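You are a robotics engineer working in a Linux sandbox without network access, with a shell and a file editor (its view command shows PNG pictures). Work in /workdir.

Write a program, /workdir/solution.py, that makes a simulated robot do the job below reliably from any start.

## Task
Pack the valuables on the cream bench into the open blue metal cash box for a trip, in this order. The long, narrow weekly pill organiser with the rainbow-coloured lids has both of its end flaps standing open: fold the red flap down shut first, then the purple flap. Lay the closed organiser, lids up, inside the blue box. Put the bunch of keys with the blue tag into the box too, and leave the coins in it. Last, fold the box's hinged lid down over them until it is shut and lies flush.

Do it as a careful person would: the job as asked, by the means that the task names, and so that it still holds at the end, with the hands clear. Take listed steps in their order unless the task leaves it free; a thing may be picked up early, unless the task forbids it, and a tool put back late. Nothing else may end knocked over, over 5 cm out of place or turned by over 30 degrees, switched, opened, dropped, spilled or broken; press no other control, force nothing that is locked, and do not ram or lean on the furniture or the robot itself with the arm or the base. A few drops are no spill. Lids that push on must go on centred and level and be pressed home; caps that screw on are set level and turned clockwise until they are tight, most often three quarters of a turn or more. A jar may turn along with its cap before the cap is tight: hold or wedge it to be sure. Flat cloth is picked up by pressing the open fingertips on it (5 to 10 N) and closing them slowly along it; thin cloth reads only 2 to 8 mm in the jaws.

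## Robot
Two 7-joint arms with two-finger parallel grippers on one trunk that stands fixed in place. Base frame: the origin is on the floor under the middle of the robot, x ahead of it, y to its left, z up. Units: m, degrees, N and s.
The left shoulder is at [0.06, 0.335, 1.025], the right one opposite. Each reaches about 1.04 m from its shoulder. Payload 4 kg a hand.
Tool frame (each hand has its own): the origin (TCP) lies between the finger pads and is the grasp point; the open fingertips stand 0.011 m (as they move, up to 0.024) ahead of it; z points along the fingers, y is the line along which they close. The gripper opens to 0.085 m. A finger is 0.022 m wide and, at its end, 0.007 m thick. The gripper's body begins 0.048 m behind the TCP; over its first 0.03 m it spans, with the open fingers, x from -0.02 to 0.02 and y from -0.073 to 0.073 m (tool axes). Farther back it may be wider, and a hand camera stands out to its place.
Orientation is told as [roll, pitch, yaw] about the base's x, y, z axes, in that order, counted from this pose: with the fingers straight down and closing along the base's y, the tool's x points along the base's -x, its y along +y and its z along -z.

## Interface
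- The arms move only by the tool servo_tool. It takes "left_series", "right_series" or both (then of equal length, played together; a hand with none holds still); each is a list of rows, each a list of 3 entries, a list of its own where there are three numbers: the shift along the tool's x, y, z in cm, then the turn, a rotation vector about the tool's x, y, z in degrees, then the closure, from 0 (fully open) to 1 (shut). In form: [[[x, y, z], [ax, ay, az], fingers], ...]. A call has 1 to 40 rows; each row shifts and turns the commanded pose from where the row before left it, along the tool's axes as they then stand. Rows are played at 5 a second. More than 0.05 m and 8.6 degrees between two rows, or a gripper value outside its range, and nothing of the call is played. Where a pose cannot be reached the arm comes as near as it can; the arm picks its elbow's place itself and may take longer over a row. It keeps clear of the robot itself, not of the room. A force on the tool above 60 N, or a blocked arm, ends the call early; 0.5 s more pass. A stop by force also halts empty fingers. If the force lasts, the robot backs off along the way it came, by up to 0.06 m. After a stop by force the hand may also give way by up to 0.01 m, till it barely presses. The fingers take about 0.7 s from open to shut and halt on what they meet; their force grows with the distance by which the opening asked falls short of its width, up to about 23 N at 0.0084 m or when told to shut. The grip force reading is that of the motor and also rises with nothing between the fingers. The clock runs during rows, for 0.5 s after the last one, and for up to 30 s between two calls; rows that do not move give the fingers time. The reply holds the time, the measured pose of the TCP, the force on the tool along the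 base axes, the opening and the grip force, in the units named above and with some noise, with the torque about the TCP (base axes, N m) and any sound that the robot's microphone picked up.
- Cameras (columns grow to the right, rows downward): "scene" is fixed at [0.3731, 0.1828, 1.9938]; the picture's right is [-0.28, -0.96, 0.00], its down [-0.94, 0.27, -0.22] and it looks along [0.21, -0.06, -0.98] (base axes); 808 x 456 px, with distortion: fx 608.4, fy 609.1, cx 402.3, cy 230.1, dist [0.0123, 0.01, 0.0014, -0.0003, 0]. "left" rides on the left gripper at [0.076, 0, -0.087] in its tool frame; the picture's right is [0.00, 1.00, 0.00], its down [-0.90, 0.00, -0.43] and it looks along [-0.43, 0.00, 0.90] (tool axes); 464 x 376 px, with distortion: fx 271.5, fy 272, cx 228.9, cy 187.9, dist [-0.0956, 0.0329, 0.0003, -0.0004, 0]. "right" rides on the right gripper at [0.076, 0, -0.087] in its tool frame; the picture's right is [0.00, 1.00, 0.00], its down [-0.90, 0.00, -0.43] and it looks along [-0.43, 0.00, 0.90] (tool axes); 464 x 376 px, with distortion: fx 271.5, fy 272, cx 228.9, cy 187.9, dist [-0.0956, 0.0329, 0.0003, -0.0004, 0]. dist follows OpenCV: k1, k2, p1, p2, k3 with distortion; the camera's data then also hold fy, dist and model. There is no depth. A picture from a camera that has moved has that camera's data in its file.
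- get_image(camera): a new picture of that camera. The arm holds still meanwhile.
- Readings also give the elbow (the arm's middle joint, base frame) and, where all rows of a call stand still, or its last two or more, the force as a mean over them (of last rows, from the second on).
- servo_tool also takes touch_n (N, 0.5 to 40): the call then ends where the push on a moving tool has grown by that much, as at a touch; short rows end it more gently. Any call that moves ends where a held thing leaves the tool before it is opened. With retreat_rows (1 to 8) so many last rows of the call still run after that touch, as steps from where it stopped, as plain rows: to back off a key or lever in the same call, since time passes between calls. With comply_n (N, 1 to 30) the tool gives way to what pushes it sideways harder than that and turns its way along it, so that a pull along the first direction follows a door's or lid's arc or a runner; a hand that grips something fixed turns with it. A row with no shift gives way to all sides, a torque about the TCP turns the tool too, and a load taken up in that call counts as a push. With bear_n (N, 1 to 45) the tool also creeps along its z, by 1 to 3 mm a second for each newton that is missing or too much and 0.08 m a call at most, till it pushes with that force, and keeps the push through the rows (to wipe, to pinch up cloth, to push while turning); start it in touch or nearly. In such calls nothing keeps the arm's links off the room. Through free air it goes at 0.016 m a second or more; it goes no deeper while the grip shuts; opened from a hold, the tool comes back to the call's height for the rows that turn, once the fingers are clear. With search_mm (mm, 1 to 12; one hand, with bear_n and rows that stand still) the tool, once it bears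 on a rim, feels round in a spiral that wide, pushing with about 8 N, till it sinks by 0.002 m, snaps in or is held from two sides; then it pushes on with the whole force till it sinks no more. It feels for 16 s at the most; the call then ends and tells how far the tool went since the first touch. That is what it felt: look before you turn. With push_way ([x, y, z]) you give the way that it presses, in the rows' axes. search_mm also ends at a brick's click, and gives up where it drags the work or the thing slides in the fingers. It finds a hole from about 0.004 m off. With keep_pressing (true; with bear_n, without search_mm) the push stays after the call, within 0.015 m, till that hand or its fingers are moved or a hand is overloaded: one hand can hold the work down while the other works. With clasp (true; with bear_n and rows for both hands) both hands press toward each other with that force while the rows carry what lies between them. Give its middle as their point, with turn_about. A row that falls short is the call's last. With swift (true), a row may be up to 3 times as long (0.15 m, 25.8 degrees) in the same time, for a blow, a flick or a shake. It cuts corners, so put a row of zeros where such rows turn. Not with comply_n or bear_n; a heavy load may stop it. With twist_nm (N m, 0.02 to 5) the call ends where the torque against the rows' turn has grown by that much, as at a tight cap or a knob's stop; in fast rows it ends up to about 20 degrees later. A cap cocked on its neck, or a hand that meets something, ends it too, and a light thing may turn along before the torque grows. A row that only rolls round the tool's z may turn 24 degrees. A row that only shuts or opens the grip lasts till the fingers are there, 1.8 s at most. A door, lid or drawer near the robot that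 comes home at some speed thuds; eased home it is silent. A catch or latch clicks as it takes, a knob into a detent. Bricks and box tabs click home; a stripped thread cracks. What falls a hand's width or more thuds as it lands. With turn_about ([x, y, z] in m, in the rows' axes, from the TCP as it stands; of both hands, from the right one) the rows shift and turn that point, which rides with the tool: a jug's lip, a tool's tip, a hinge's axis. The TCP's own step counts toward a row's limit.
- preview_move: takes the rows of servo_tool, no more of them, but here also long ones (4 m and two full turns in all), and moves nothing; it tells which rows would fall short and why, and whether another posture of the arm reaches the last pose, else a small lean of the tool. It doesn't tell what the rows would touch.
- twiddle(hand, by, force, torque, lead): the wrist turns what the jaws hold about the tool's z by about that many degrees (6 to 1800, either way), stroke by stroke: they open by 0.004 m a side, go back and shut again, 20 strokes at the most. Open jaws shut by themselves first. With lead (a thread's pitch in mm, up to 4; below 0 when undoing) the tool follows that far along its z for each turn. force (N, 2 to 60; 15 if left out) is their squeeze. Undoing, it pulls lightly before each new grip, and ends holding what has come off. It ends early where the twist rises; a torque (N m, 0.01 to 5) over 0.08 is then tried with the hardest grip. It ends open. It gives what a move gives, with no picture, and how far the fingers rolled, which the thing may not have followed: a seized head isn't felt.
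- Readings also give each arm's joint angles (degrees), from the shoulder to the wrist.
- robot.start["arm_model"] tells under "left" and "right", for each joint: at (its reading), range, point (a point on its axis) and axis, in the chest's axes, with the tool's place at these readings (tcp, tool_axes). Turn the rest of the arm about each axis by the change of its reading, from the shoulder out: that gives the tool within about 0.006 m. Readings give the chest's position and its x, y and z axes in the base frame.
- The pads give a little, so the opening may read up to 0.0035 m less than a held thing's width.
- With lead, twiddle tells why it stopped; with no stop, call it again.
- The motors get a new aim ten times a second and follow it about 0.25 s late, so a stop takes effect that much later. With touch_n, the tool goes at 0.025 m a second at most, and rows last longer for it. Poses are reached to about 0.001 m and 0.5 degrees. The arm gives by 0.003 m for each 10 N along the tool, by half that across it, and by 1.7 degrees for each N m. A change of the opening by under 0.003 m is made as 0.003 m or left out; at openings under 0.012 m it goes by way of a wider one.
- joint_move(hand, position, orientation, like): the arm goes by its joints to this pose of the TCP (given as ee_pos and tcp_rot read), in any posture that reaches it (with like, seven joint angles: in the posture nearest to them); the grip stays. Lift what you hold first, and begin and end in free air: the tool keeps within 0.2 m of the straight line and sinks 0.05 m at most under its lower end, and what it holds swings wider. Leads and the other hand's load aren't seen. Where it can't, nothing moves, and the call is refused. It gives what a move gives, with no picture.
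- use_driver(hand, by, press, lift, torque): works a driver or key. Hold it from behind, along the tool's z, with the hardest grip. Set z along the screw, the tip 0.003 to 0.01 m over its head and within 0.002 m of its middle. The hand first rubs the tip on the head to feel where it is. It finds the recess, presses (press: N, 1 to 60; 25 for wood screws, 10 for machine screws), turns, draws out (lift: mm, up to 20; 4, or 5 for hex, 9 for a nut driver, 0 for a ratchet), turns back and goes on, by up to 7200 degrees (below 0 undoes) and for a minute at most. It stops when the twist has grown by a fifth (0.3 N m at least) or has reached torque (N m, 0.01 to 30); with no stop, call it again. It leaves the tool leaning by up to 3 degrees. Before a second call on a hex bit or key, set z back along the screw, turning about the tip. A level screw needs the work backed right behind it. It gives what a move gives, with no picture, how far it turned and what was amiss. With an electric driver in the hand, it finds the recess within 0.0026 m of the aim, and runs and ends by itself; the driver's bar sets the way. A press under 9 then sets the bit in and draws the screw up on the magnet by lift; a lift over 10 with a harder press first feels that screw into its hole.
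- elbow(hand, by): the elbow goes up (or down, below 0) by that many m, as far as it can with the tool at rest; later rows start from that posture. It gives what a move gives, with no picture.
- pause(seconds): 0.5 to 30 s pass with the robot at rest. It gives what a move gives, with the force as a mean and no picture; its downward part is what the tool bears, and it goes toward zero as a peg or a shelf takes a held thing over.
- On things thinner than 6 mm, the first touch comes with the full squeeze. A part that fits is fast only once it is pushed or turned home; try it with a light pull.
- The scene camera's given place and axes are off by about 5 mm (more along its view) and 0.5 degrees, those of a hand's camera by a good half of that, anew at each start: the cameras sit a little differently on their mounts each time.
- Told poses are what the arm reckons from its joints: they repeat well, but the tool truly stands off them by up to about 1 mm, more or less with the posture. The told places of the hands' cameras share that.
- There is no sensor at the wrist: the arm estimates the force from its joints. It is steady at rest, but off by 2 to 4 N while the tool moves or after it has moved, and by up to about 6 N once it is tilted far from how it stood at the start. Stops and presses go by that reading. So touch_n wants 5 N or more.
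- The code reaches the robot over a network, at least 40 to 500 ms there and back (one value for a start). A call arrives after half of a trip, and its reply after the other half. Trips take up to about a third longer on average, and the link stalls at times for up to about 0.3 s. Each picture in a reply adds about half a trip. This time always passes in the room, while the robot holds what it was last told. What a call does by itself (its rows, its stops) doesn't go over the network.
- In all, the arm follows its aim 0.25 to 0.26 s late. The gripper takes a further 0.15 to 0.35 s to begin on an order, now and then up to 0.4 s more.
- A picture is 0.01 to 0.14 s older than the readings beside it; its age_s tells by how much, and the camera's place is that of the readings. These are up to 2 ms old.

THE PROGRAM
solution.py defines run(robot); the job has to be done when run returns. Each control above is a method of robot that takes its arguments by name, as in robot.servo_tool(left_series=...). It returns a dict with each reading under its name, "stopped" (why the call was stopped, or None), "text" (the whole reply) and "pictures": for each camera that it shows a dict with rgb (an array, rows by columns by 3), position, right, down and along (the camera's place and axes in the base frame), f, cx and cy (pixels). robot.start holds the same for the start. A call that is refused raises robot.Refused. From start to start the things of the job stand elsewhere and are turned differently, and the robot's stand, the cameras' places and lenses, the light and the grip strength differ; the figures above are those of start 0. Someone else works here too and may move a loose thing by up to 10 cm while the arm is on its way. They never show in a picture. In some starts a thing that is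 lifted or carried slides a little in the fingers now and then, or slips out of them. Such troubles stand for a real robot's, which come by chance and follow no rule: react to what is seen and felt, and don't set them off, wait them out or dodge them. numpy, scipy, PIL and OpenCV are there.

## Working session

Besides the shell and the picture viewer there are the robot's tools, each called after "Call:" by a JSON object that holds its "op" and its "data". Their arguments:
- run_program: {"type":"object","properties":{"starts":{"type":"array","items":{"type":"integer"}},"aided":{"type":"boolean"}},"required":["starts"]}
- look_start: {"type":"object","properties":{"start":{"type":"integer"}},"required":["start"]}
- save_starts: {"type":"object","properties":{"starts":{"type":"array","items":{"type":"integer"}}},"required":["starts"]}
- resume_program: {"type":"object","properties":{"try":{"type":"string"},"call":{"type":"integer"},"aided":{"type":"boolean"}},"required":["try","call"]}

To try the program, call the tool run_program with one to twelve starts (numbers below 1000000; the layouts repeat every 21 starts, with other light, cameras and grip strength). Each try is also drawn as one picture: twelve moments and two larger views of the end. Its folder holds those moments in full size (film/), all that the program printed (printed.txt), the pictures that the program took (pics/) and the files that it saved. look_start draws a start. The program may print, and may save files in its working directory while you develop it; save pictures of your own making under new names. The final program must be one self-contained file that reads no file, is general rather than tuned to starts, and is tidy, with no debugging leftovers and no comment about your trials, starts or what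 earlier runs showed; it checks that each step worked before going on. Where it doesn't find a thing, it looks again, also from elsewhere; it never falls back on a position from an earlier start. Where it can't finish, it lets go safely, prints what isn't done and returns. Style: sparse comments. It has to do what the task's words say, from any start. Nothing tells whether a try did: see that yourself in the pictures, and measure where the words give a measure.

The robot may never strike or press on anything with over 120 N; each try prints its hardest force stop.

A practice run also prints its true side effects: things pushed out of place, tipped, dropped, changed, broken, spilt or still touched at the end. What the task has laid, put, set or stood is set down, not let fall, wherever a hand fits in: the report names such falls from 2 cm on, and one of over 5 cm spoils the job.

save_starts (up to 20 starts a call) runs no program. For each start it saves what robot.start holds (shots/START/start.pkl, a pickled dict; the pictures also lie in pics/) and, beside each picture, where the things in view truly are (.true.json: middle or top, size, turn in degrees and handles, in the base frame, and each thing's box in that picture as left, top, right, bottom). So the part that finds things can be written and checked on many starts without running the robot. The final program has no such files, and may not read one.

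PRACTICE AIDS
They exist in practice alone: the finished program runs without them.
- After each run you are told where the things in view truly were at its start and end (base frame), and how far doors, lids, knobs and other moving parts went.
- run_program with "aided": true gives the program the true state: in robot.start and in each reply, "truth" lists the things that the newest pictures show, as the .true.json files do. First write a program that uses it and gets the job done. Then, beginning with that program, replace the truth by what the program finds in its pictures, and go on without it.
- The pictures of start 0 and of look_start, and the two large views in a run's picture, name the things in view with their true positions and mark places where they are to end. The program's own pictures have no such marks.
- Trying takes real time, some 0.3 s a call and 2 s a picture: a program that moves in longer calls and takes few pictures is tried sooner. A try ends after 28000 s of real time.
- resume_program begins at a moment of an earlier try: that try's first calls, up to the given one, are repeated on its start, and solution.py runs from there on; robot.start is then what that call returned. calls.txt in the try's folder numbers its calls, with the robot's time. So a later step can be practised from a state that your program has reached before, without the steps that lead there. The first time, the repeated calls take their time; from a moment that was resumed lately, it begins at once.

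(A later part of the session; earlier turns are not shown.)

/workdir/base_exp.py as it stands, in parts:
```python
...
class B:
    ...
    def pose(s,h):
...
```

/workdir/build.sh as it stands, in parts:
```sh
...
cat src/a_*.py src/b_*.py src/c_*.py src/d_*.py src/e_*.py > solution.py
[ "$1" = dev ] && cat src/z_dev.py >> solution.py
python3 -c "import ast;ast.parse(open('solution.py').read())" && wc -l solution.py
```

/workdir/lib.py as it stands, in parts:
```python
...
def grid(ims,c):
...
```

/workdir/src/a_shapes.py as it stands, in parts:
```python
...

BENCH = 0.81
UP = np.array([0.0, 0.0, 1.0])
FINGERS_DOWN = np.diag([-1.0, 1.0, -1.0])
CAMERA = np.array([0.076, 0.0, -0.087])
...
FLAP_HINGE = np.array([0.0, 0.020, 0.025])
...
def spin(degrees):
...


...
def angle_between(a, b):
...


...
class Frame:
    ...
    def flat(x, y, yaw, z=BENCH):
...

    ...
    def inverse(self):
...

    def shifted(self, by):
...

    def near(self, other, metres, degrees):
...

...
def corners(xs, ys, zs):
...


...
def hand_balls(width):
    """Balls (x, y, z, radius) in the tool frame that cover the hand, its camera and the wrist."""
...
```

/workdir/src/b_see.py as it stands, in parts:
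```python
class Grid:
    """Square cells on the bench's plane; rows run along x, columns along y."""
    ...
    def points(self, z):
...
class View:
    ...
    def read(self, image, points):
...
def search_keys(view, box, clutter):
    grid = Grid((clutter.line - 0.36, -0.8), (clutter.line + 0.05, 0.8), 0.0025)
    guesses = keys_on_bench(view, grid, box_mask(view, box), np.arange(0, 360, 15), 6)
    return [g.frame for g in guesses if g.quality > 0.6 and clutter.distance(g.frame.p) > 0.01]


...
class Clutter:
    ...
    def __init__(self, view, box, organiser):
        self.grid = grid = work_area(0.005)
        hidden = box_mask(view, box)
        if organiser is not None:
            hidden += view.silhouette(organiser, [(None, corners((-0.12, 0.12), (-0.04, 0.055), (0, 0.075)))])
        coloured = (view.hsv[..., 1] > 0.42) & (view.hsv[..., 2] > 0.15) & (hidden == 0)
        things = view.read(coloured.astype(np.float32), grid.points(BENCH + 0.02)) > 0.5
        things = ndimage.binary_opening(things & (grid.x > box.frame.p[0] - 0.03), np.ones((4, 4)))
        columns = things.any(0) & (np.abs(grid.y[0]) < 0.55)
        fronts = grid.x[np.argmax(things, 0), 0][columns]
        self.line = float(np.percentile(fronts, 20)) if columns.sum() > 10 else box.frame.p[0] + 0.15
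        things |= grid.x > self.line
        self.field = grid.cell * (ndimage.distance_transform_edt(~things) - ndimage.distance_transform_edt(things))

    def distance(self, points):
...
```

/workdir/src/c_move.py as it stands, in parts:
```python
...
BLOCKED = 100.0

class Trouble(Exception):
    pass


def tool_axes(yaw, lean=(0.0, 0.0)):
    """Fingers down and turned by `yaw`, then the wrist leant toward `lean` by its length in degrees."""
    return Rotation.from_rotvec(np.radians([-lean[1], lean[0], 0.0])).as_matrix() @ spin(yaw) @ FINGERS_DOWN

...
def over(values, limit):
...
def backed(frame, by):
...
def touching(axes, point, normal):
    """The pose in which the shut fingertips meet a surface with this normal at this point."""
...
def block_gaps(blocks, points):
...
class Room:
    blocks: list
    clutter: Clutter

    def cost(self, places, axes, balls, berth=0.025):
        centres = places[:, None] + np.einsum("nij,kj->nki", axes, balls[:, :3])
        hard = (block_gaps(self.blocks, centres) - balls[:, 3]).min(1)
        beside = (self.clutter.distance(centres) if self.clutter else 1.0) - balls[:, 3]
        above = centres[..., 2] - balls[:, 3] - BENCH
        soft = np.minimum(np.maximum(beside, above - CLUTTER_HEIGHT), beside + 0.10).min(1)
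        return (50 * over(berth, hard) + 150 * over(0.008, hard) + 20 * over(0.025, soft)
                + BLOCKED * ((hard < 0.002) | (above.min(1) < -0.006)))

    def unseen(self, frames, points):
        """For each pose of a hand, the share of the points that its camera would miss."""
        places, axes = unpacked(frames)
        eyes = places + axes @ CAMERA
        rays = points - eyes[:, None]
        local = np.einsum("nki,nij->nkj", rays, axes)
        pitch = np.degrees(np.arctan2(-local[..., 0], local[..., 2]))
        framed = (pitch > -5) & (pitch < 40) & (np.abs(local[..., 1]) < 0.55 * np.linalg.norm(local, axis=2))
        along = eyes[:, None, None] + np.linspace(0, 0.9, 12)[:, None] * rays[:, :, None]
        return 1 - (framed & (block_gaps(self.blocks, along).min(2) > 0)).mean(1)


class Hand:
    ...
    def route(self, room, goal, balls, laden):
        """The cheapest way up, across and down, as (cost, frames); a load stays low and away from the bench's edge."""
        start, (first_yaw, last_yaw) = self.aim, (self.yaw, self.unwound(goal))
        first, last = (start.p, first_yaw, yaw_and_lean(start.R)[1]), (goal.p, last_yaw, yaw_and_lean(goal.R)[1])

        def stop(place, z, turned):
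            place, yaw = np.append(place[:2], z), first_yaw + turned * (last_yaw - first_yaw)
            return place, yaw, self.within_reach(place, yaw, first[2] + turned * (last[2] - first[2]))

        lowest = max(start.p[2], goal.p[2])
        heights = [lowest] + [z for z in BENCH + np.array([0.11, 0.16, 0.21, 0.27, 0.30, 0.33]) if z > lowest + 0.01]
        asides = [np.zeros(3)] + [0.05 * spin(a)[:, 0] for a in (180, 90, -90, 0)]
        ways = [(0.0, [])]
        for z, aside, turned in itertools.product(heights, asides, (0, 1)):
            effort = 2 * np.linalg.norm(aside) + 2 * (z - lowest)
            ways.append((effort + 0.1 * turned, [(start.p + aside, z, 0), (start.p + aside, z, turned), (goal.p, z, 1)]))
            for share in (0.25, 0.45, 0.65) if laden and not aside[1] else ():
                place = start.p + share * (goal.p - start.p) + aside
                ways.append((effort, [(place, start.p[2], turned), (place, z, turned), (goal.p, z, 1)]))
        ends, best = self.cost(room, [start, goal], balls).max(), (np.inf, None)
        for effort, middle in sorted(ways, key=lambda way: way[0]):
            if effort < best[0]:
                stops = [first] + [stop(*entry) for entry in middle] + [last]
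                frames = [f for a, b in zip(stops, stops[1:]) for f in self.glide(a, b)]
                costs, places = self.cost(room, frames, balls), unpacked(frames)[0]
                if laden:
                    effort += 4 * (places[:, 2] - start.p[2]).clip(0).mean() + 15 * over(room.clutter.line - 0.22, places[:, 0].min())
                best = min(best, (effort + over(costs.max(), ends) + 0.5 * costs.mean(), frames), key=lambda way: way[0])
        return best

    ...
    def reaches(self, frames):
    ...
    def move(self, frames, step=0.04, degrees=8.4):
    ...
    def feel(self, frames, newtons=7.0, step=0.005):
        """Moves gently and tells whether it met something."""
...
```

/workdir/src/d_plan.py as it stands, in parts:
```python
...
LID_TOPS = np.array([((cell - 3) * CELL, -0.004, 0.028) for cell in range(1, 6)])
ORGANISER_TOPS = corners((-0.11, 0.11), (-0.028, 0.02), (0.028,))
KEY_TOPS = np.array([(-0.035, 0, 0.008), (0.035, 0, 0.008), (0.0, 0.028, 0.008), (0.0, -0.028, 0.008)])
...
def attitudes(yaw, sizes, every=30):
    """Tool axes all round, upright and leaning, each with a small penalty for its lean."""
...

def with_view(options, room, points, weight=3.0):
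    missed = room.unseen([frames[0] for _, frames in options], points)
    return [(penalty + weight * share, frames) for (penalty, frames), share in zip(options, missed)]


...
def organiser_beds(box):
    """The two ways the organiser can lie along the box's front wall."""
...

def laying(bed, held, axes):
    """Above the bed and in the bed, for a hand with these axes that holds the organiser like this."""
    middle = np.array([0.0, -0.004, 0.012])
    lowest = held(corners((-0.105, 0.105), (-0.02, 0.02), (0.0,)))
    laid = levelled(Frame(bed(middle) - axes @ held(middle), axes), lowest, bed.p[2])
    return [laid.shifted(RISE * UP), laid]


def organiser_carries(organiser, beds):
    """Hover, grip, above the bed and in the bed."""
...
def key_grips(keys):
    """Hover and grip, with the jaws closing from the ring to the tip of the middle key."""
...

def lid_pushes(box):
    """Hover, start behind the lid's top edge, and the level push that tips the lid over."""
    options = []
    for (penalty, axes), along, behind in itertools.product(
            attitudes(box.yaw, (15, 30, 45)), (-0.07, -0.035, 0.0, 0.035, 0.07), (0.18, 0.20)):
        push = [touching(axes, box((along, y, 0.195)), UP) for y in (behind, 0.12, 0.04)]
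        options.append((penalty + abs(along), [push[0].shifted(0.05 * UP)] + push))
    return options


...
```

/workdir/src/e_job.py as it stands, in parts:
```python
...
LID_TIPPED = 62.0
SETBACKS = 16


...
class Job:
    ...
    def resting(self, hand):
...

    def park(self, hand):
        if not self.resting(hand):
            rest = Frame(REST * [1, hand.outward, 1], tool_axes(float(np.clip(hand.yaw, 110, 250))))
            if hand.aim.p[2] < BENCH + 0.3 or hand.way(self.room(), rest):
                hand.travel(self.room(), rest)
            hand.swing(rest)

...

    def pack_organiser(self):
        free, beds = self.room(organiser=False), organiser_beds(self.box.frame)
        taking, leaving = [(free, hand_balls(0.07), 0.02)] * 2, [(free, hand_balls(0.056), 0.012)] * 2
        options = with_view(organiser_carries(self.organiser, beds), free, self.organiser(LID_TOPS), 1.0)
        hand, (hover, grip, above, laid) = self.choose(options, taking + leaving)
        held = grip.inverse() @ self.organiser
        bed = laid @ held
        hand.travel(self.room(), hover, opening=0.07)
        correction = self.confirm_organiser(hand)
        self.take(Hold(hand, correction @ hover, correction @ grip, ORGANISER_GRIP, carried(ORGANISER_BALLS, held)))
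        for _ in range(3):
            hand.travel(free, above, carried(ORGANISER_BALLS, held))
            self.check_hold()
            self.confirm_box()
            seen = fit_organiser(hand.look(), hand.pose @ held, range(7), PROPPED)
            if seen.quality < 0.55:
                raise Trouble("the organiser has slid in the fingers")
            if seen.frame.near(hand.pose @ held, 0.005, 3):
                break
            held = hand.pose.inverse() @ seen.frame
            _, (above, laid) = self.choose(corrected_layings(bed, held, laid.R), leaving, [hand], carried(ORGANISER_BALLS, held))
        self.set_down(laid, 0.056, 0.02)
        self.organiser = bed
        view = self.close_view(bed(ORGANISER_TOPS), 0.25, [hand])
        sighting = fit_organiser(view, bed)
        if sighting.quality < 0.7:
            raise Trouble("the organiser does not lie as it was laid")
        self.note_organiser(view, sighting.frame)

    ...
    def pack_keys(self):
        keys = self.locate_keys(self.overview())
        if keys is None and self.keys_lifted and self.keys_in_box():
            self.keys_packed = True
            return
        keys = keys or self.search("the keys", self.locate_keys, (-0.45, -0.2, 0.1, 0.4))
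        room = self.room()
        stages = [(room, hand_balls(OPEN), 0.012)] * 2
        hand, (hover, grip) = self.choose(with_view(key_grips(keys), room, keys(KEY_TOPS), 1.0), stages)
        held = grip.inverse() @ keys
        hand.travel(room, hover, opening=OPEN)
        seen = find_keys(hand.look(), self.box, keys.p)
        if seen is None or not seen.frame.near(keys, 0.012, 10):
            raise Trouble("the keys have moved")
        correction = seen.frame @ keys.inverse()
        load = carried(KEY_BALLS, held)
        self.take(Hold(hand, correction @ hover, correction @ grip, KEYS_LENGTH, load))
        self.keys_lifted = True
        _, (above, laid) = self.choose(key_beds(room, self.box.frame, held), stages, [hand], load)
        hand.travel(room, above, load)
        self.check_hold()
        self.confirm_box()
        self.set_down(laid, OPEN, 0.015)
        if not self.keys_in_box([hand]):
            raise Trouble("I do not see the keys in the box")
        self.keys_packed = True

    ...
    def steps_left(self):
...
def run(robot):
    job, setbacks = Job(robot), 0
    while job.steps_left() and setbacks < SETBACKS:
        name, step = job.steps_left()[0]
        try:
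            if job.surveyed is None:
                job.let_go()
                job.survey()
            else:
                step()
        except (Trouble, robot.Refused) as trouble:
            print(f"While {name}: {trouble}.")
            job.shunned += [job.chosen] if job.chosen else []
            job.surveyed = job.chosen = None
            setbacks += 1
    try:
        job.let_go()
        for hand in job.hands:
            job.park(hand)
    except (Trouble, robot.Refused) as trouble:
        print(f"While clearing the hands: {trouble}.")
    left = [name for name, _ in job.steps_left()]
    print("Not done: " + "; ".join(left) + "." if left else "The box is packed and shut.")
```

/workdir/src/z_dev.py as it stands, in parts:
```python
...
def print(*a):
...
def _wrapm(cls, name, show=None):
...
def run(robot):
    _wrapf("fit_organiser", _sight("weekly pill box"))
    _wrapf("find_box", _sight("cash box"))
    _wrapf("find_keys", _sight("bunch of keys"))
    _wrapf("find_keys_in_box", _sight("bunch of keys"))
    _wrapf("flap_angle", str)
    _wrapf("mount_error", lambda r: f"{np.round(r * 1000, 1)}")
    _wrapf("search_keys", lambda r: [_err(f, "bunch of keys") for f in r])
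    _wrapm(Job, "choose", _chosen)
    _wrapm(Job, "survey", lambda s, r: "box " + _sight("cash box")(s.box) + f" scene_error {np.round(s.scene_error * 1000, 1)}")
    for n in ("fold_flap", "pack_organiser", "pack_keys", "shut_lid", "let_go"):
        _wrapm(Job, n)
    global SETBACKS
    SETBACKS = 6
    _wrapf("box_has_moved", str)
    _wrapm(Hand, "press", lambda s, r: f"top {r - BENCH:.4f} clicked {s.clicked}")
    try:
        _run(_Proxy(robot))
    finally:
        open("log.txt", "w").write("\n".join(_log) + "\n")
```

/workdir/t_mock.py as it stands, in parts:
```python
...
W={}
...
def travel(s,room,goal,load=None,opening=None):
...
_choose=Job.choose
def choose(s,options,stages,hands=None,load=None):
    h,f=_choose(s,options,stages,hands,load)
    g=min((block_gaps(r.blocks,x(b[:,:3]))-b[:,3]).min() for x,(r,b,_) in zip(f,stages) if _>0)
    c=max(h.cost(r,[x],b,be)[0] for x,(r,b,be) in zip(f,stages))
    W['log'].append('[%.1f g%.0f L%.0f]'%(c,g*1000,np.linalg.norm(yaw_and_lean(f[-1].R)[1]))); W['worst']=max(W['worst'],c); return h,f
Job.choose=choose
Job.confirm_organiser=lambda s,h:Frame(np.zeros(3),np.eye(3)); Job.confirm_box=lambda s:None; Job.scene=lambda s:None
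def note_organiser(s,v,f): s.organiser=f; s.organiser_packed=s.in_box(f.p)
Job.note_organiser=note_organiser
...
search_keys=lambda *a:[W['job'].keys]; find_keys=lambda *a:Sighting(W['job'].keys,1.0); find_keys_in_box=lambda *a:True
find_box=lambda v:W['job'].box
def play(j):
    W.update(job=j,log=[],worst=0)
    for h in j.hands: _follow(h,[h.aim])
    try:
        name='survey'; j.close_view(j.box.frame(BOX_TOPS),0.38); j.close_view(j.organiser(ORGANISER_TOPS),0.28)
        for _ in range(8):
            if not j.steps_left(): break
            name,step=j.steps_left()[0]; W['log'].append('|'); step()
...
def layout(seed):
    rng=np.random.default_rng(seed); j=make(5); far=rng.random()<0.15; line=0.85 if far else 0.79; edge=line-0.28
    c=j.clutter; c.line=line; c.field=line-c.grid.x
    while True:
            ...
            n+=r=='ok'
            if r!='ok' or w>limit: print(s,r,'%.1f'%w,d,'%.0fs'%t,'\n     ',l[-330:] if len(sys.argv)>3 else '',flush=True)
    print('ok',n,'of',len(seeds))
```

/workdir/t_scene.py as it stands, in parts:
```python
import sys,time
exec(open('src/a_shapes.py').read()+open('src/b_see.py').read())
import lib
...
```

```bash
cd /workdir && python3 t_mock.py "[0,20,3,8,18]" -1 v; time python3 t_mock.py "range(100,250)" 2.0
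```

```text
0 ok 1.4 B 0.66 -0.26  -91 O 0.71 0.43  -44 K 0.65 -0.51 -156 6s 
      [0.0 g172 L15] Tr172 Tr172 [0.0 g146 L15] Tl146 | [0.0 g79 L15] Tl97 | [0.3 g85 L15] Tl64 | [1.4 g2 L40] Tl48 Cl21 [0.0 g93 L30] Tl38 | Tl93 [0.0 g91 L15] Tr91 [0.0 g82 L0] Tr88 [0.1 g10 L12] Cr20 [0.0 g45 L15] Tr37 | [0.2 g8 L30] Tr27 [0.0 g15 L0] Tr50 Tr65
20 ok 0.6 B 0.64 -0.06    6 O 0.62 0.21  132 K 0.66 -0.54   -9 6s 
      [0.0 g133 L15] Tr133 Tr133 [0.0 g51 L15] Tl51 | [0.1 g31 L30] Tl30 | [0.0 g52 L0] Tl45 | [0.6 g6 L10] Tl64 Cl14 [0.0 g45 L15] Tl39 | Tl45 [0.0 g333 L15] Tr323 [0.0 g290 L0] Tr312 [0.0 g13 L24] Cr27 [0.0 g75 L15] Tr31 | Tr75 [0.0 g30 L0] Tl55 Tl113 [0.0 g15 L0] Tr63 Tr65
3 ok 0.8 B 0.72 -0.05  -89 O 0.72 0.43 -142 K 0.71 -0.38  -84 5s 
      [0.0 g250 L30] Tr250 Tr250 [0.0 g126 L15] Tl126 | [0.8 g85 L15] Tl97 | [0.0 g52 L0] Tl46 | [0.8 g5 L20] Tl61 Cl18 [0.0 g118 L15] Tl39 | Tl118 [0.0 g175 L15] Tr175 [0.0 g131 L0] Tr150 [0.0 g14 L24] Cr25 [0.0 g75 L15] Tr31 | [0.5 g12 L45] Tr35 [0.0 g16 L12] Tr51 Tr65
8 ok 1.0 B 0.63 -0.04  104 O 0.73 0.23  -88 K 0.71 -0.31   16 5s 
      [0.0 g127 L15] Tr87 Tr87 [0.0 g129 L15] Tl129 | [0.9 g47 L15] Tl67 | [1.0 g38 L15] Tl47 | [0.7 g6 L10] Tl53 Cl17 [0.0 g59 L15] Tl39 | Tl51 [0.0 g104 L15] Tr80 [0.4 g103 L0] Tr104 [0.1 g11 L6] Cr21 [0.0 g45 L15] Tr28 | [0.0 g27 L0] Tr34 [0.0 g15 L12] Tr49 Tr64
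18 ok 0.8 B 0.63 -0.02  118 O 0.65 0.38  -41 K 0.61 -0.26  -70 7s 
      [0.0 g123 L15] Tr89 Tr88 [0.0 g145 L15] Tl145 | [0.0 g52 L0] Tl63 | [0.3 g85 L15] Tl66 | [0.8 g5 L0] Tl64 Cl21 [0.0 g42 L15] Tl38 | Tl42 [0.0 g49 L15] Tr49 [0.2 g9 L0] Tr9 [0.1 g10 L6] Cr14 [0.0 g43 L15] Tr29 | [0.0 g27 L0] Tr43 [0.0 g15 L12] Tr49 Tr64
ok 5 of 5
106 putting the keys into the box: no hand has room for the next move 0.9 B 0.65 -0.14  171 O 0.68 0.23    7 K 0.69 -0.33  -86 2s 
      
109 laying the organiser in the box: no hand has room for the next move 0.0 B 0.65 -0.11 -125 O 0.65 0.30  180 K 0.75 -0.47   60 1s 
      
112 laying the organiser in the box: no hand has room for the next move 0.6 B 0.69 -0.17   80 O 0.75 0.13  -63 K 0.63 -0.51   -3 1s 
      
160 laying the organiser in the box: no hand has room for the next move 0.8 B 0.65 -0.08   51 O 0.67 0.28  -53 K 0.56 -0.42  -14 1s 
      
167 laying the organiser in the box: no hand has room for the next move 0.5 B 0.71 -0.09 -124 O 0.74 0.39   19 K 0.64 -0.45  -88 1s 
      
184 laying the organiser in the box: no hand has room for the next move 0.0 B 0.71 0.00   78 O 0.69 0.36   75 K 0.75 -0.39 -177 1s 
      
188 laying the organiser in the box: no hand has room for the next move 0.1 B 0.71 -0.13   66 O 0.67 0.41   34 K 0.69 -0.37   46 1s 
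      
198 laying the organiser in the box: no hand has room for the next move 0.5 B 0.65 -0.09   52 O 0.69 0.32 -111 K 0.62 -0.50 -126 1s 
      
199 laying the organiser in the box: no hand has room for the next move 0.0 B 0.65 -0.14 -132 O 0.65 0.41  -88 K 0.57 -0.44  -72 1s 
      
214 laying the organiser in the box: no hand has room for the next move 0.0 B 0.71 -0.09   74 O 0.64 0.30  101 K 0.73 -0.46  121 1s 
      
217 laying the organiser in the box: no hand has room for the next move 0.0 B 0.65 -0.01   56 O 0.62 0.51   62 K 0.70 -0.50 -179 1s 
      
244 laying the organiser in the box: no hand has room for the next move 0.4 B 0.70 -0.16   56 O 0.75 0.29  -79 K 0.72 -0.58  -80 1s 
      
ok 138 of 150
real	5m47.870s
user	11m11.601s
sys	0m13.732s
```

```bash
cd /workdir && cp -r src src_v2 && python3 - <<'E'
def sub(f,a,b):
    s=open(f).read(); assert s.count(a)==1,(f,a,s.count(a)); open(f,'w').write(s.replace(a,b))
f='src/c_move.py'
sub(f,'''    clutter: Clutter

    def cost(''','''    clutter: Clutter

    def spare(self, points):
        """How far points on the bench lie from the box, or below 0 where they leave the bench's free strip."""
        margin = min(self.clutter.distance(points).min() - 0.015, points[:, 0].min() - self.clutter.front)
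        return margin if margin < 0 else block_gaps(self.blocks, points).min()

    def cost(''')
sub(f,"15 * over(room.clutter.line - 0.22, places[:, 0].min())","15 * over(room.clutter.front + 0.04, places[:, 0].min())")
f='src/b_see.py'
sub(f,'''        things |= grid.x > self.line
''','''        self.front = self.line - FREE_STRIP
        things |= grid.x > self.line
''')
sub(f,"grid = Grid((clutter.line - 0.36, -0.8)","grid = Grid((clutter.front - 0.1, -0.8)")
sub('src/a_shapes.py',"BENCH = 0.81\n","BENCH = 0.81\nFREE_STRIP = 0.26\n")
f='src/d_plan.py'
sub(f,"ORGANISER_TOPS = corners((-0.11, 0.11), (-0.028, 0.02), (0.028,))","ORGANISER_TOPS = corners(np.linspace(-0.11, 0.11, 5), (-0.028, 0.02), (0.028,))")
sub(f,'''def laying(bed''','''def bench_beds(room, box, keys):
    """Free places on the bench from which the other hand could take the organiser, the likeliest first."""
    beds = [Frame.flat(room.clutter.front + x, y, yaw) for x, y, yaw in itertools.product(
        (0.035, 0.07, 0.11, 0.15), np.arange(-0.4, 0.41, 0.04), range(0, 180, 15))]
    beds = [bed for bed in beds if room.spare(bed(ORGANISER_TOPS)) > 0.035
            and all(np.linalg.norm(bed.p - other.p) > 0.19 for other in keys)]
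    return sorted(beds, key=lambda bed: bed.p[0] + abs(bed.p[1] + box.p[1]) - min(room.spare(bed(ORGANISER_TOPS)), 0.06))


def laying(bed''')
sub(f,'''def lid_pushes''','''def slides(room, outline, spot):
    """Hover, fingertips on a thing's top, and the end of a slide that takes it away from the box."""
    options = []
    for way in (0.06 * spin(a)[:, 0] for a in range(0, 360, 20)):
        if block_gaps(room.blocks, outline + 0.2 * way).min() > block_gaps(room.blocks, outline).min():
            spare = room.spare(outline + way)
            poses = [(penalty, touching(axes, spot, UP)) for penalty, axes in attitudes(0, (15, 30, 45)) if spare > 0]
            options += [(2 * penalty - 30 * spare, [backed(pose, 0.06), pose, pose.shifted(way)]) for penalty, pose in poses]
    return options


def lid_pushes''')
f='src/e_job.py'
s=open(f).read(); a=s.index('    def choose('); b=s.index('    def park(')
s=s[:a]+'''    def ranked(self, options, stages, hands=None):
        """The best few (cost, hand, frames) among (penalty, frames); a stage is (room, balls, berth) for one frame."""
        ranked, firsts = [], [frames[0] for _, frames in options]
        for hand in (hands or self.hands) if options else ():
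            costs = np.array([hand.cost(room, [frames[k] for _, frames in options], balls, berth)
                              for k, (room, balls, berth) in enumerate(stages)])
            costs = costs.max(0) + costs.mean(0) + [penalty for penalty, _ in options]
            costs += [0.002 * angle_between(hand.aim.R, first.R) + 5 * over(-hand.outward * first.p[1], 0.05)
                      + sum(first.near(other, 0.04, 25) for other in self.shunned) for first in firsts]
            costs += 0.3 * any(other is not hand and not self.resting(other) for other in self.hands)
            ranked += [(costs[i], hand, options[i][1]) for i in np.argsort(costs)[:8] if costs[i] < BLOCKED / 2]
        return sorted(ranked, key=lambda entry: entry[0])

    def choose(self, options, stages, hands=None, load=None):
        """The best hand and frames that can be got to; the other hand is moved out of the way."""
        for _, hand, frames in self.ranked(options, stages, hands):
            way = hand.way(self.room(organiser=load is None or self.organiser_packed), frames[0], load)
            if way is not None:
                for other in self.hands:
                    if other is not hand:
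                        self.park(other)
                if hand.reaches(way + frames[:2]):
                    self.chosen = frames[0]
                    return hand, frames
        raise Cramped("no hand has room for the next move")

'''+s[b:]
a=s.index('    def pack_organiser('); b=s.index('        held = grip.inverse() @ self.organiser')
s=s[:a]+'''    def slide_clear(self, room, outline, spot):
        """Draws a thing that cannot be gripped where it lies away from the box, with the fingertips on its top."""
        hand, (hover, on, end) = self.choose(slides(room, outline, spot), [(room, hand_balls(0.0), 0.012)] * 3)
        hand.travel(self.room(), hover, opening=0.0)
        hand.feel([hover, on, on.shifted(-0.008 * UP)], 5)
        pressed = (hand.aim.p[2] - on.p[2] - 0.004) * UP
        hand.move([on.shifted(pressed)])
        hand.move([end.shifted(pressed)], 0.004)
        hand.move([backed(end, 0.06)], 0.015)
        self.surveyed = None

    def choose_carry(self, room, stages):
        """Straight into the box if one hand can do that, else to a place on the bench from which one can."""
        def carries(beds):
            return with_view(organiser_carries(self.organiser, beds), room, self.organiser(LID_TOPS), 1.0)

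        def onward(bed):
            return any(cost < 4 for cost, _, _ in self.ranked(organiser_carries(bed, in_box), stages))

        in_box = organiser_beds(self.box.frame)
        try:
            return self.choose(carries(in_box), stages)
        except Cramped:
            spots = bench_beds(room, self.box.frame, search_keys(self.surveyed, self.box, self.clutter))
            spots = list(itertools.islice(filter(onward, spots[:120]), 8))
            return self.choose(carries(spots + [spot @ Frame.flat(0, 0, 180, 0) for spot in spots]), stages)

    def pack_organiser(self):
        free = self.room(organiser=False)
        taking, leaving = [(free, hand_balls(0.07), 0.02)] * 2, [(free, hand_balls(0.056), 0.012)] * 2
        try:
            hand, (hover, grip, above, laid) = self.choose_carry(free, taking + leaving)
        except Cramped:
            return self.slide_clear(free, self.organiser(ORGANISER_TOPS), self.organiser((0.0, 0.0, FLAP_HINGE[2])))
'''+s[b:]
open(f,'w').write(s)
sub(f,'''        hand, (hover, grip) = self.choose(with_view(key_grips(keys), room, keys(KEY_TOPS), 1.0), stages)
''','''        try:
            hand, (hover, grip) = self.choose(with_view(key_grips(keys), room, keys(KEY_TOPS), 1.0), stages)
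        except Cramped:
            return self.slide_clear(room, keys(KEY_TOPS), keys((-0.007, 0.0, 0.006)))
''')
sub('src/c_move.py','''class Trouble(Exception):
    pass
''','''class Trouble(Exception):
    """A step did not go as planned."""


class Cramped(Trouble):
    """No hand can make the move."""
''')
E
python3 - <<'E'
s=open('/workdir/t_mock.py').read()
s=s.replace("c.line=line;","c.line=line; c.front=line-FREE_STRIP;").replace("    W.update(job=j,log=[],worst=0)\n","    W.update(job=j,log=[],worst=0); j.clutter.front=j.clutter.line-FREE_STRIP\n")
s=s.replace("def play(j):","""_slide=Job.slide_clear
def slide(s,room,outline,spot):
    W['log'].append('SLIDE'); _slide(s,room,outline,spot); d=(W['f'][2].p-W['f'][1].p)
    if s.organiser_packed: s.keys=s.keys.shifted(d)
    else: s.organiser=s.organiser.shifted(d)
Job.slide_clear=slide
def play(j):""").replace("W['worst']=max(W['worst'],c);","W['worst']=max(W['worst'],c); W['f']=f;")
s=s.replace("def note_organiser(s,v,f): s.organiser=f;","def note_organiser(s,v,f): W['log'].append('AT(%.2f %.2f %.0f)'%(*f.p[:2],f.yaw)); s.organiser=f;").replace("l[-330:]","l[90:400]")
open('/workdir/t_mock.py','w').write(s)
E
time python3 t_mock.py "[106,109,112,160,167,184,188,198,199,214,217,244]" -1 v
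```

```text
106 ok 0.9 B 0.65 -0.14  171 O 0.68 0.23    7 K 0.69 -0.33  -86 7s 
      0.6 g6 L10] Tl64 Cl21 [0.0 g97 L30] Tl39 AT(0.65 -0.12 -9) | Tl97 [0.0 g57 L30] Tr57 SLIDE [0.2 g10 L15] Tr6 | Tr68 [0.0 g56 L15] Tr56 [0.5 g26 L0] Tr26 [0.1 g11 L6] Cr20 [0.0 g45 L15] Tr28 | [0.0 g27 L0] Tr35 [0.0 g15 L0] Tr50 Tr65
109 ok 0.7 B 0.65 -0.11 -125 O 0.65 0.30  180 K 0.75 -0.47   60 7s 
       [0.0 g90 L0] Tl64 Cl66 [0.0 g133 L15] Tl60 AT(0.57 0.16 90) | Tl133 [0.6 g6 L10] Tr71 Cr20 [0.0 g115 L15] Tr39 AT(0.63 -0.10 -125) | Tr115 [0.0 g91 L15] Tr91 [0.7 g75 L5] Tr59 [0.0 g14 L6] Cr22 [0.0 g40 L15] Tr32 | [0.0 g18 L30] Tr32 [0.0 g15 L0] Tr50 Tr65
112 ok 1.0 B 0.69 -0.17   80 O 0.75 0.13  -63 K 0.63 -0.51   -3 6s 
      .0 g139 L10] Tl57 Cl85 [0.0 g124 L15] Tl61 AT(0.66 0.20 -90) | Tl124 [1.0 g4 L30] Tr52 Cr21 [0.0 g56 L15] Tr39 AT(0.71 -0.17 -100) | Tr56 [0.0 g215 L15] Tr192 [0.0 g130 L0] Tr155 [0.1 g11 L6] Cr21 [0.0 g40 L15] Tr28 | [0.0 g27 L0] Tr31 [0.0 g15 L12] Tr50 Tr64
160 ok 0.8 B 0.65 -0.08   51 O 0.67 0.28  -53 K 0.56 -0.42  -14 7s 
      0.0 g17 L0] Tl32 Cl19 [0.0 g95 L15] Tl19 AT(0.64 0.20 -150) | Tl95 [0.7 g5 L20] Tr12 Cr24 [0.0 g46 L15] Tr39 AT(0.66 -0.10 -129) | Tr46 [0.0 g199 L15] Tr199 [0.0 g111 L0] Tr156 [0.1 g11 L6] Cr20 [0.0 g43 L15] Tr28 | [0.0 g26 L0] Tr35 [0.0 g15 L0] Tr50 Tr65
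167 ok 0.7 B 0.71 -0.09 -124 O 0.74 0.39   19 K 0.64 -0.45  -88 7s 
       [0.1 g79 L10] Tl47 Cl73 [0.0 g133 L15] Tl61 AT(0.62 0.20 90) | Tl133 [0.7 g5 L20] Tr68 Cr22 [0.0 g115 L15] Tr39 AT(0.69 -0.08 56) | Tr115 [0.0 g188 L15] Tr188 [0.0 g132 L0] Tr132 [0.1 g11 L6] Cr20 [0.0 g42 L15] Tr28 | [0.1 g18 L30] Tr32 [0.0 g15 L0] Tr50 Tr65
184 ok 1.0 B 0.71 0.00   78 O 0.69 0.36   75 K 0.75 -0.39 -177 10s 
      L0] Tl64 Cl64 [0.0 g105 L15] Tl60 AT(0.70 0.28 -150) | Tl105 [1.0 g4 L30] Tr18 Cr21 [0.0 g56 L15] Tr39 AT(0.73 -0.00 -102) | Tr53 [0.0 g261 L15] Tr261 [0.3 g156 L0] Tr192 [0.7 g5 L0] Cr20 [0.0 g40 L15] Tr24 | [0.0 g21 L15] Tr28 [0.0 g17 L24] Tr51 Tr62
188 ok 0.7 B 0.71 -0.13   66 O 0.67 0.41   34 K 0.69 -0.37   46 7s 
      0.0 g37 L0] Tl63 Cl41 [0.0 g73 L15] Tl31 AT(0.70 0.12 180) | Tl73 [0.7 g5 L20] Tr7 Cr24 [0.0 g71 L15] Tr39 AT(0.73 -0.14 -114) | Tr26 [0.0 g112 L15] Tr112 [0.0 g33 L0] Tr60 [0.1 g10 L6] Cr21 [0.0 g53 L15] Tr28 | [0.0 g27 L0] Tr31 [0.0 g16 L12] Tr50 Tr65
198 ok 0.7 B 0.65 -0.09   52 O 0.69 0.32 -111 K 0.62 -0.50 -126 7s 
      | [0.0 g27 L0] Tl62 Cl27 [0.0 g101 L15] Tl27 AT(0.64 0.20 -150) | Tl101 [0.7 g5 L20] Tr6 Cr28 [0.0 g46 L15] Tr39 AT(0.67 -0.11 -128) | Tr46 [0.0 g234 L15] Tr234 [0.0 g199 L0] Tr212 [0.1 g11 L6] Cr20 [0.0 g42 L15] Tr28 | [0.0 g26 L0] Tr35 [0.0 g15 L0] Tr50 Tr65
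199 ok 0.6 B 0.65 -0.14 -132 O 0.65 0.41  -88 K 0.57 -0.44  -72 7s 
      | [0.0 g103 L0] Tl64 Cl65 [0.0 g133 L15] Tl60 AT(0.57 0.12 90) | Tl133 [0.6 g6 L10] Tr71 Cr15 [0.0 g115 L15] Tr39 AT(0.64 -0.13 -132) | Tr115 [0.0 g126 L15] Tr126 [0.0 g57 L0] Tr58 [0.0 g19 L12] Cr22 [0.0 g52 L15] Tr35 | [0.0 g13 L15] Tr35 [0.0 g15 L0] Tr50 Tr65
214 ok 1.0 B 0.71 -0.09   74 O 0.64 0.30  101 K 0.73 -0.46  121 7s 
      0 g93 L0] Tl64 Cl99 [0.0 g44 L15] Tl44 AT(0.70 0.20 180) | Tl44 [1.0 g4 L30] Tr51 Cr4 [0.0 g61 L15] Tr39 AT(0.73 -0.10 -106) | Tr61 [0.0 g206 L15] Tr205 [0.2 g169 L0] Tr185 [0.1 g11 L6] Cr20 [0.0 g45 L15] Tr28 | [0.0 g27 L0] Tr30 [0.0 g15 L12] Tr49 Tr64
217 ok 0.8 B 0.65 -0.01   56 O 0.62 0.51   62 K 0.70 -0.50 -179 8s 
      [0.0 g17 L30] Tl55 Cl25 [0.1 g93 L30] Tl46 AT(0.64 -0.24 -30) | Tl52 [0.8 g5 L0] Tr55 Cr21 [0.0 g47 L15] Tr38 AT(0.67 -0.02 56) | Tr47 [0.0 g292 L15] Tr292 [0.1 g284 L0] Tr291 [0.1 g11 L6] Cr20 [0.0 g41 L15] Tr28 | [0.0 g27 L0] Tr34 [0.1 g15 L0] Tr50 Tr65
244 ok 0.7 B 0.70 -0.16   56 O 0.75 0.29  -79 K 0.72 -0.58  -80 6s 
      [0.1 g48 L10] Tl58 Cl48 [0.0 g133 L15] Tl48 AT(0.66 0.20 75) | Tl133 [0.7 g5 L20] Tr24 Cr32 [0.0 g47 L15] Tr39 AT(0.71 -0.17 56) | Tr29 [0.0 g238 L15] Tr237 [0.0 g200 L5] Tr214 [0.1 g11 L6] Cr21 [0.0 g41 L15] Tr28 | [0.0 g27 L0] Tr34 [0.0 g15 L0] Tr50 Tr65
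ok 12 of 12
real	0m44.210s
user	1m23.641s
sys	0m1.465s
```

```bash
cd /workdir && python3 - <<'E'
def sub(f,a,b):
    s=open(f).read(); assert s.count(a)==1,(f,a,s.count(a)); open(f,'w').write(s.replace(a,b))
f='src/e_job.py'
sub(f,"SETBACKS = 16\n","ATTEMPTS = 40\n")
sub(f,'''    job, setbacks = Job(robot), 0
    while job.steps_left() and setbacks < SETBACKS:
''','''    job = Job(robot)
    for _ in range(ATTEMPTS):
        if not job.steps_left():
            break
''')
sub(f,"            setbacks += 1\n","")
sub('src/z_dev.py','''    global SETBACKS
    SETBACKS = 6
''','''    global ATTEMPTS
    ATTEMPTS = 24
    _wrapm(Job, "slide_clear", lambda s, r: "done")
''')
E
cat > hook_force.py <<'E'

_n = {"carry": 0, "keys": 0, "skip": False}
_cc, _oc, _kg = Job.choose_carry, organiser_carries, key_grips
def _choose_carry(self, room, stages):
    _n["carry"] += 1
    if _n["carry"] == 1:
        raise Cramped("forced")
    _n["skip"] = _n["carry"] == 2
    return _cc(self, room, stages)
Job.choose_carry = _choose_carry
def organiser_carries(o, beds):
    if _n["skip"]:
        _n["skip"] = False
        return []
    return _oc(o, beds)
def key_grips(keys):
    _n["keys"] += 1
    return [] if _n["keys"] == 1 else _kg(keys)
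E
python3 - <<'E'
s=open('/workdir/src/d_plan.py').read()
print(s[s.index('def with_view'):][:300])
E
sed -i 's/    missed = room.unseen(\[frames\[0\] for _, frames in options\], points)/    missed = room.unseen([frames[0] for _, frames in options], points) if options else []/' src/d_plan.py
./build.sh dev && cat hook_force.py >> solution.py
```

```text
def with_view(options, room, points, weight=3.0):
    missed = room.unseen([frames[0] for _, frames in options], points)
    return [(penalty + weight * share, frames) for (penalty, frames), share in zip(options, missed)]


def flap_folds(organiser, cell):
    """Hover, start behind the flap, then t
1545 solution.py
```

Call:
{"op": "run_program", "data": {"starts": [15,29], "aided": true}}

```text
start 15: the program ran to its end; ended at 619 s after 299 calls; force stops 0; side effects: none; picture: runs/024_start15/film.png
truly, at the start (base frame, m): monday lid of the pill box middle [0.504, 0.308, 0.858], turned to 110.0 degrees (shut 0.0, open 110.0); sunday lid of the pill box middle [0.628, 0.437, 0.858], turned to 110.0 degrees (shut 0.0, open 110.0); weekly pill box middle [0.585, 0.354, 0.821], turned 46.0 degrees; cash box top [0.634, -0.023, 0.814], turned -15.0 degrees; bunch of keys middle [0.574, -0.234, 0.813], turned 56.0 degrees; cash box lid middle [0.668, 0.102, 0.944], turned to 105.0 degrees (shut 0.0, open 105.0); coin middle [0.601, -0.03, 0.815], turned -105.0 degrees; coin middle [0.609, -0.001, 0.815], turned -105.0 degrees; cash box middle [0.634, -0.023, 0.836], turned -15.0 degrees; coin middle [0.63, -0.038, 0.815], turned -105.0 degrees; coin middle [0.638, -0.009, 0.815], turned -105.0 degrees; coin middle [0.659, -0.045, 0.815], turned -105.0 degrees; coin middle [0.667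, -0.016, 0.815], turned -105.0 degrees; pestle middle [0.82, 0.01, 0.89], turned -90.0 degrees
truly, at the end (base frame, m): monday lid of the pill box middle [0.538, -0.019, 0.84], turned to -0.0 degrees (shut 0.0, open 110.0); sunday lid of the pill box middle [0.712, -0.056, 0.84], turned to -0.0 degrees (shut 0.0, open 110.0); weekly pill box middle [0.626, -0.034, 0.827], turned -12.0 degrees; cash box top [0.636, -0.022, 0.814], turned -15.0 degrees; bunch of keys middle [0.564, -0.294, 0.813], turned 56.0 degrees; cash box lid middle [0.67, 0.103, 0.944], turned to 105.0 degrees (shut 0.0, open 105.0)
truly, parts that move: monday lid of the pill box turns from 0 (shut) to 110 (open) degrees: 110 at the start, -0 to 110 on the way, -0 at the end; sunday lid of the pill box turns from 0 (shut) to 110 (open) degrees: 110 at the start, -0 to 110 on the way, -0 at the end; cash box lid turns from 0 (shut) to 105 (open) degrees: 105 at the start, 105 to 105 on the way, 105 at the end; tuesday lid of the pill box turns from 0 (shut) to 110 (open) degrees: -0 at the start, -0 to -0 on the way, -0 at the end; wednesday lid of the pill box turns from 0 (shut) to 110 (open) degrees: -0 at the start, -0 to -0 on the way, -0 at the end; thursday lid of the pill box turns from 0 (shut) to 110 (open) degrees: -0 at the start, -0 to -0 on the way, -0 at the end; friday lid of the pill box turns from 0 (shut) to 110 (open) degrees: -0 at the start, -0 to -0 on the way, -0 at the end; saturday lid of the pill box turns from 0 (shut) to 110 (open) degrees: -0 at the start, -0 to -0 on the way, -0 at the end
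While shutting the red flap: the flap did not click shut.
While shutting the red flap: the flap did not click shut.
While shutting the red flap: the flap did not click shut.
While shutting the red flap: the flap did not click shut.
While shutting the red flap: the flap did not click shut.
While shutting the red flap: the flap did not click shut.
While shutting the red flap: the flap did not click shut.
While shutting the red flap: the flap did not click shut.
Not done: shutting the red flap; putting the keys into the box; shutting the box.

start 29: the program ran to its end; ended at 330 s after 136 calls; force stops 0; side effects: none; picture: runs/024_start29/film.png
truly, at the start (base frame, m): monday lid of the pill box middle [0.754, 0.317, 0.858], turned to 110.0 degrees (shut 0.0, open 110.0); sunday lid of the pill box middle [0.76, 0.139, 0.858], turned to 110.0 degrees (shut 0.0, open 110.0); weekly pill box middle [0.73, 0.227, 0.821], turned -88.0 degrees; cash box top [0.627, -0.042, 0.814], turned 104.0 degrees; bunch of keys middle [0.709, -0.308, 0.813], turned 16.0 degrees; cash box lid middle [0.501, -0.073, 0.944], turned to 105.0 degrees (shut 0.0, open 105.0); coin middle [0.612, -0.046, 0.815], turned 14.0 degrees; coin middle [0.605, -0.017, 0.815], turned 14.0 degrees; coin middle [0.62, -0.075, 0.815], turned 14.0 degrees; cash box middle [0.627, -0.042, 0.836], turned 104.0 degrees; coin middle [0.642, -0.039, 0.815], turned 14.0 degrees; coin middle [0.634, -0.009, 0.815], turned 14.0 degrees
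truly, at the end (base frame, m): monday lid of the pill box middle [0.621, 0.053, 0.84], turned to -0.0 degrees (shut 0.0, open 110.0); sunday lid of the pill box middle [0.662, -0.12, 0.84], turned to -0.0 degrees (shut 0.0, open 110.0); weekly pill box middle [0.645, -0.033, 0.827], turned -77.0 degrees; cash box top [0.627, -0.042, 0.814], turned 104.0 degrees; cash box lid middle [0.629, -0.042, 0.886], turned to -0.0 degrees (shut 0.0, open 105.0)
truly, parts that move: monday lid of the pill box turns from 0 (shut) to 110 (open) degrees: 110 at the start, -0 to 110 on the way, -0 at the end; sunday lid of the pill box turns from 0 (shut) to 110 (open) degrees: 110 at the start, -0 to 110 on the way, -0 at the end; cash box lid turns from 0 (shut) to 105 (open) degrees: 105 at the start, -0 to 105 on the way, -0 at the end; wednesday lid of the pill box turns from 0 (shut) to 110 (open) degrees: -0 at the start, -0 to -0 on the way, -0 at the end; tuesday lid of the pill box turns from 0 (shut) to 110 (open) degrees: -0 at the start, -0 to -0 on the way, -0 at the end; thursday lid of the pill box turns from 0 (shut) to 110 (open) degrees: -0 at the start, -0 to -0 on the way, -0 at the end; friday lid of the pill box turns from 0 (shut) to 110 (open) degrees: -0 at the start, -0 to -0 on the way, -0 at the end; saturday lid of the pill box turns from 0 (shut) to 110 (open) degrees: -0 at the start, -0 to -0 on the way, -0 at the end
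The box is packed and shut.
```

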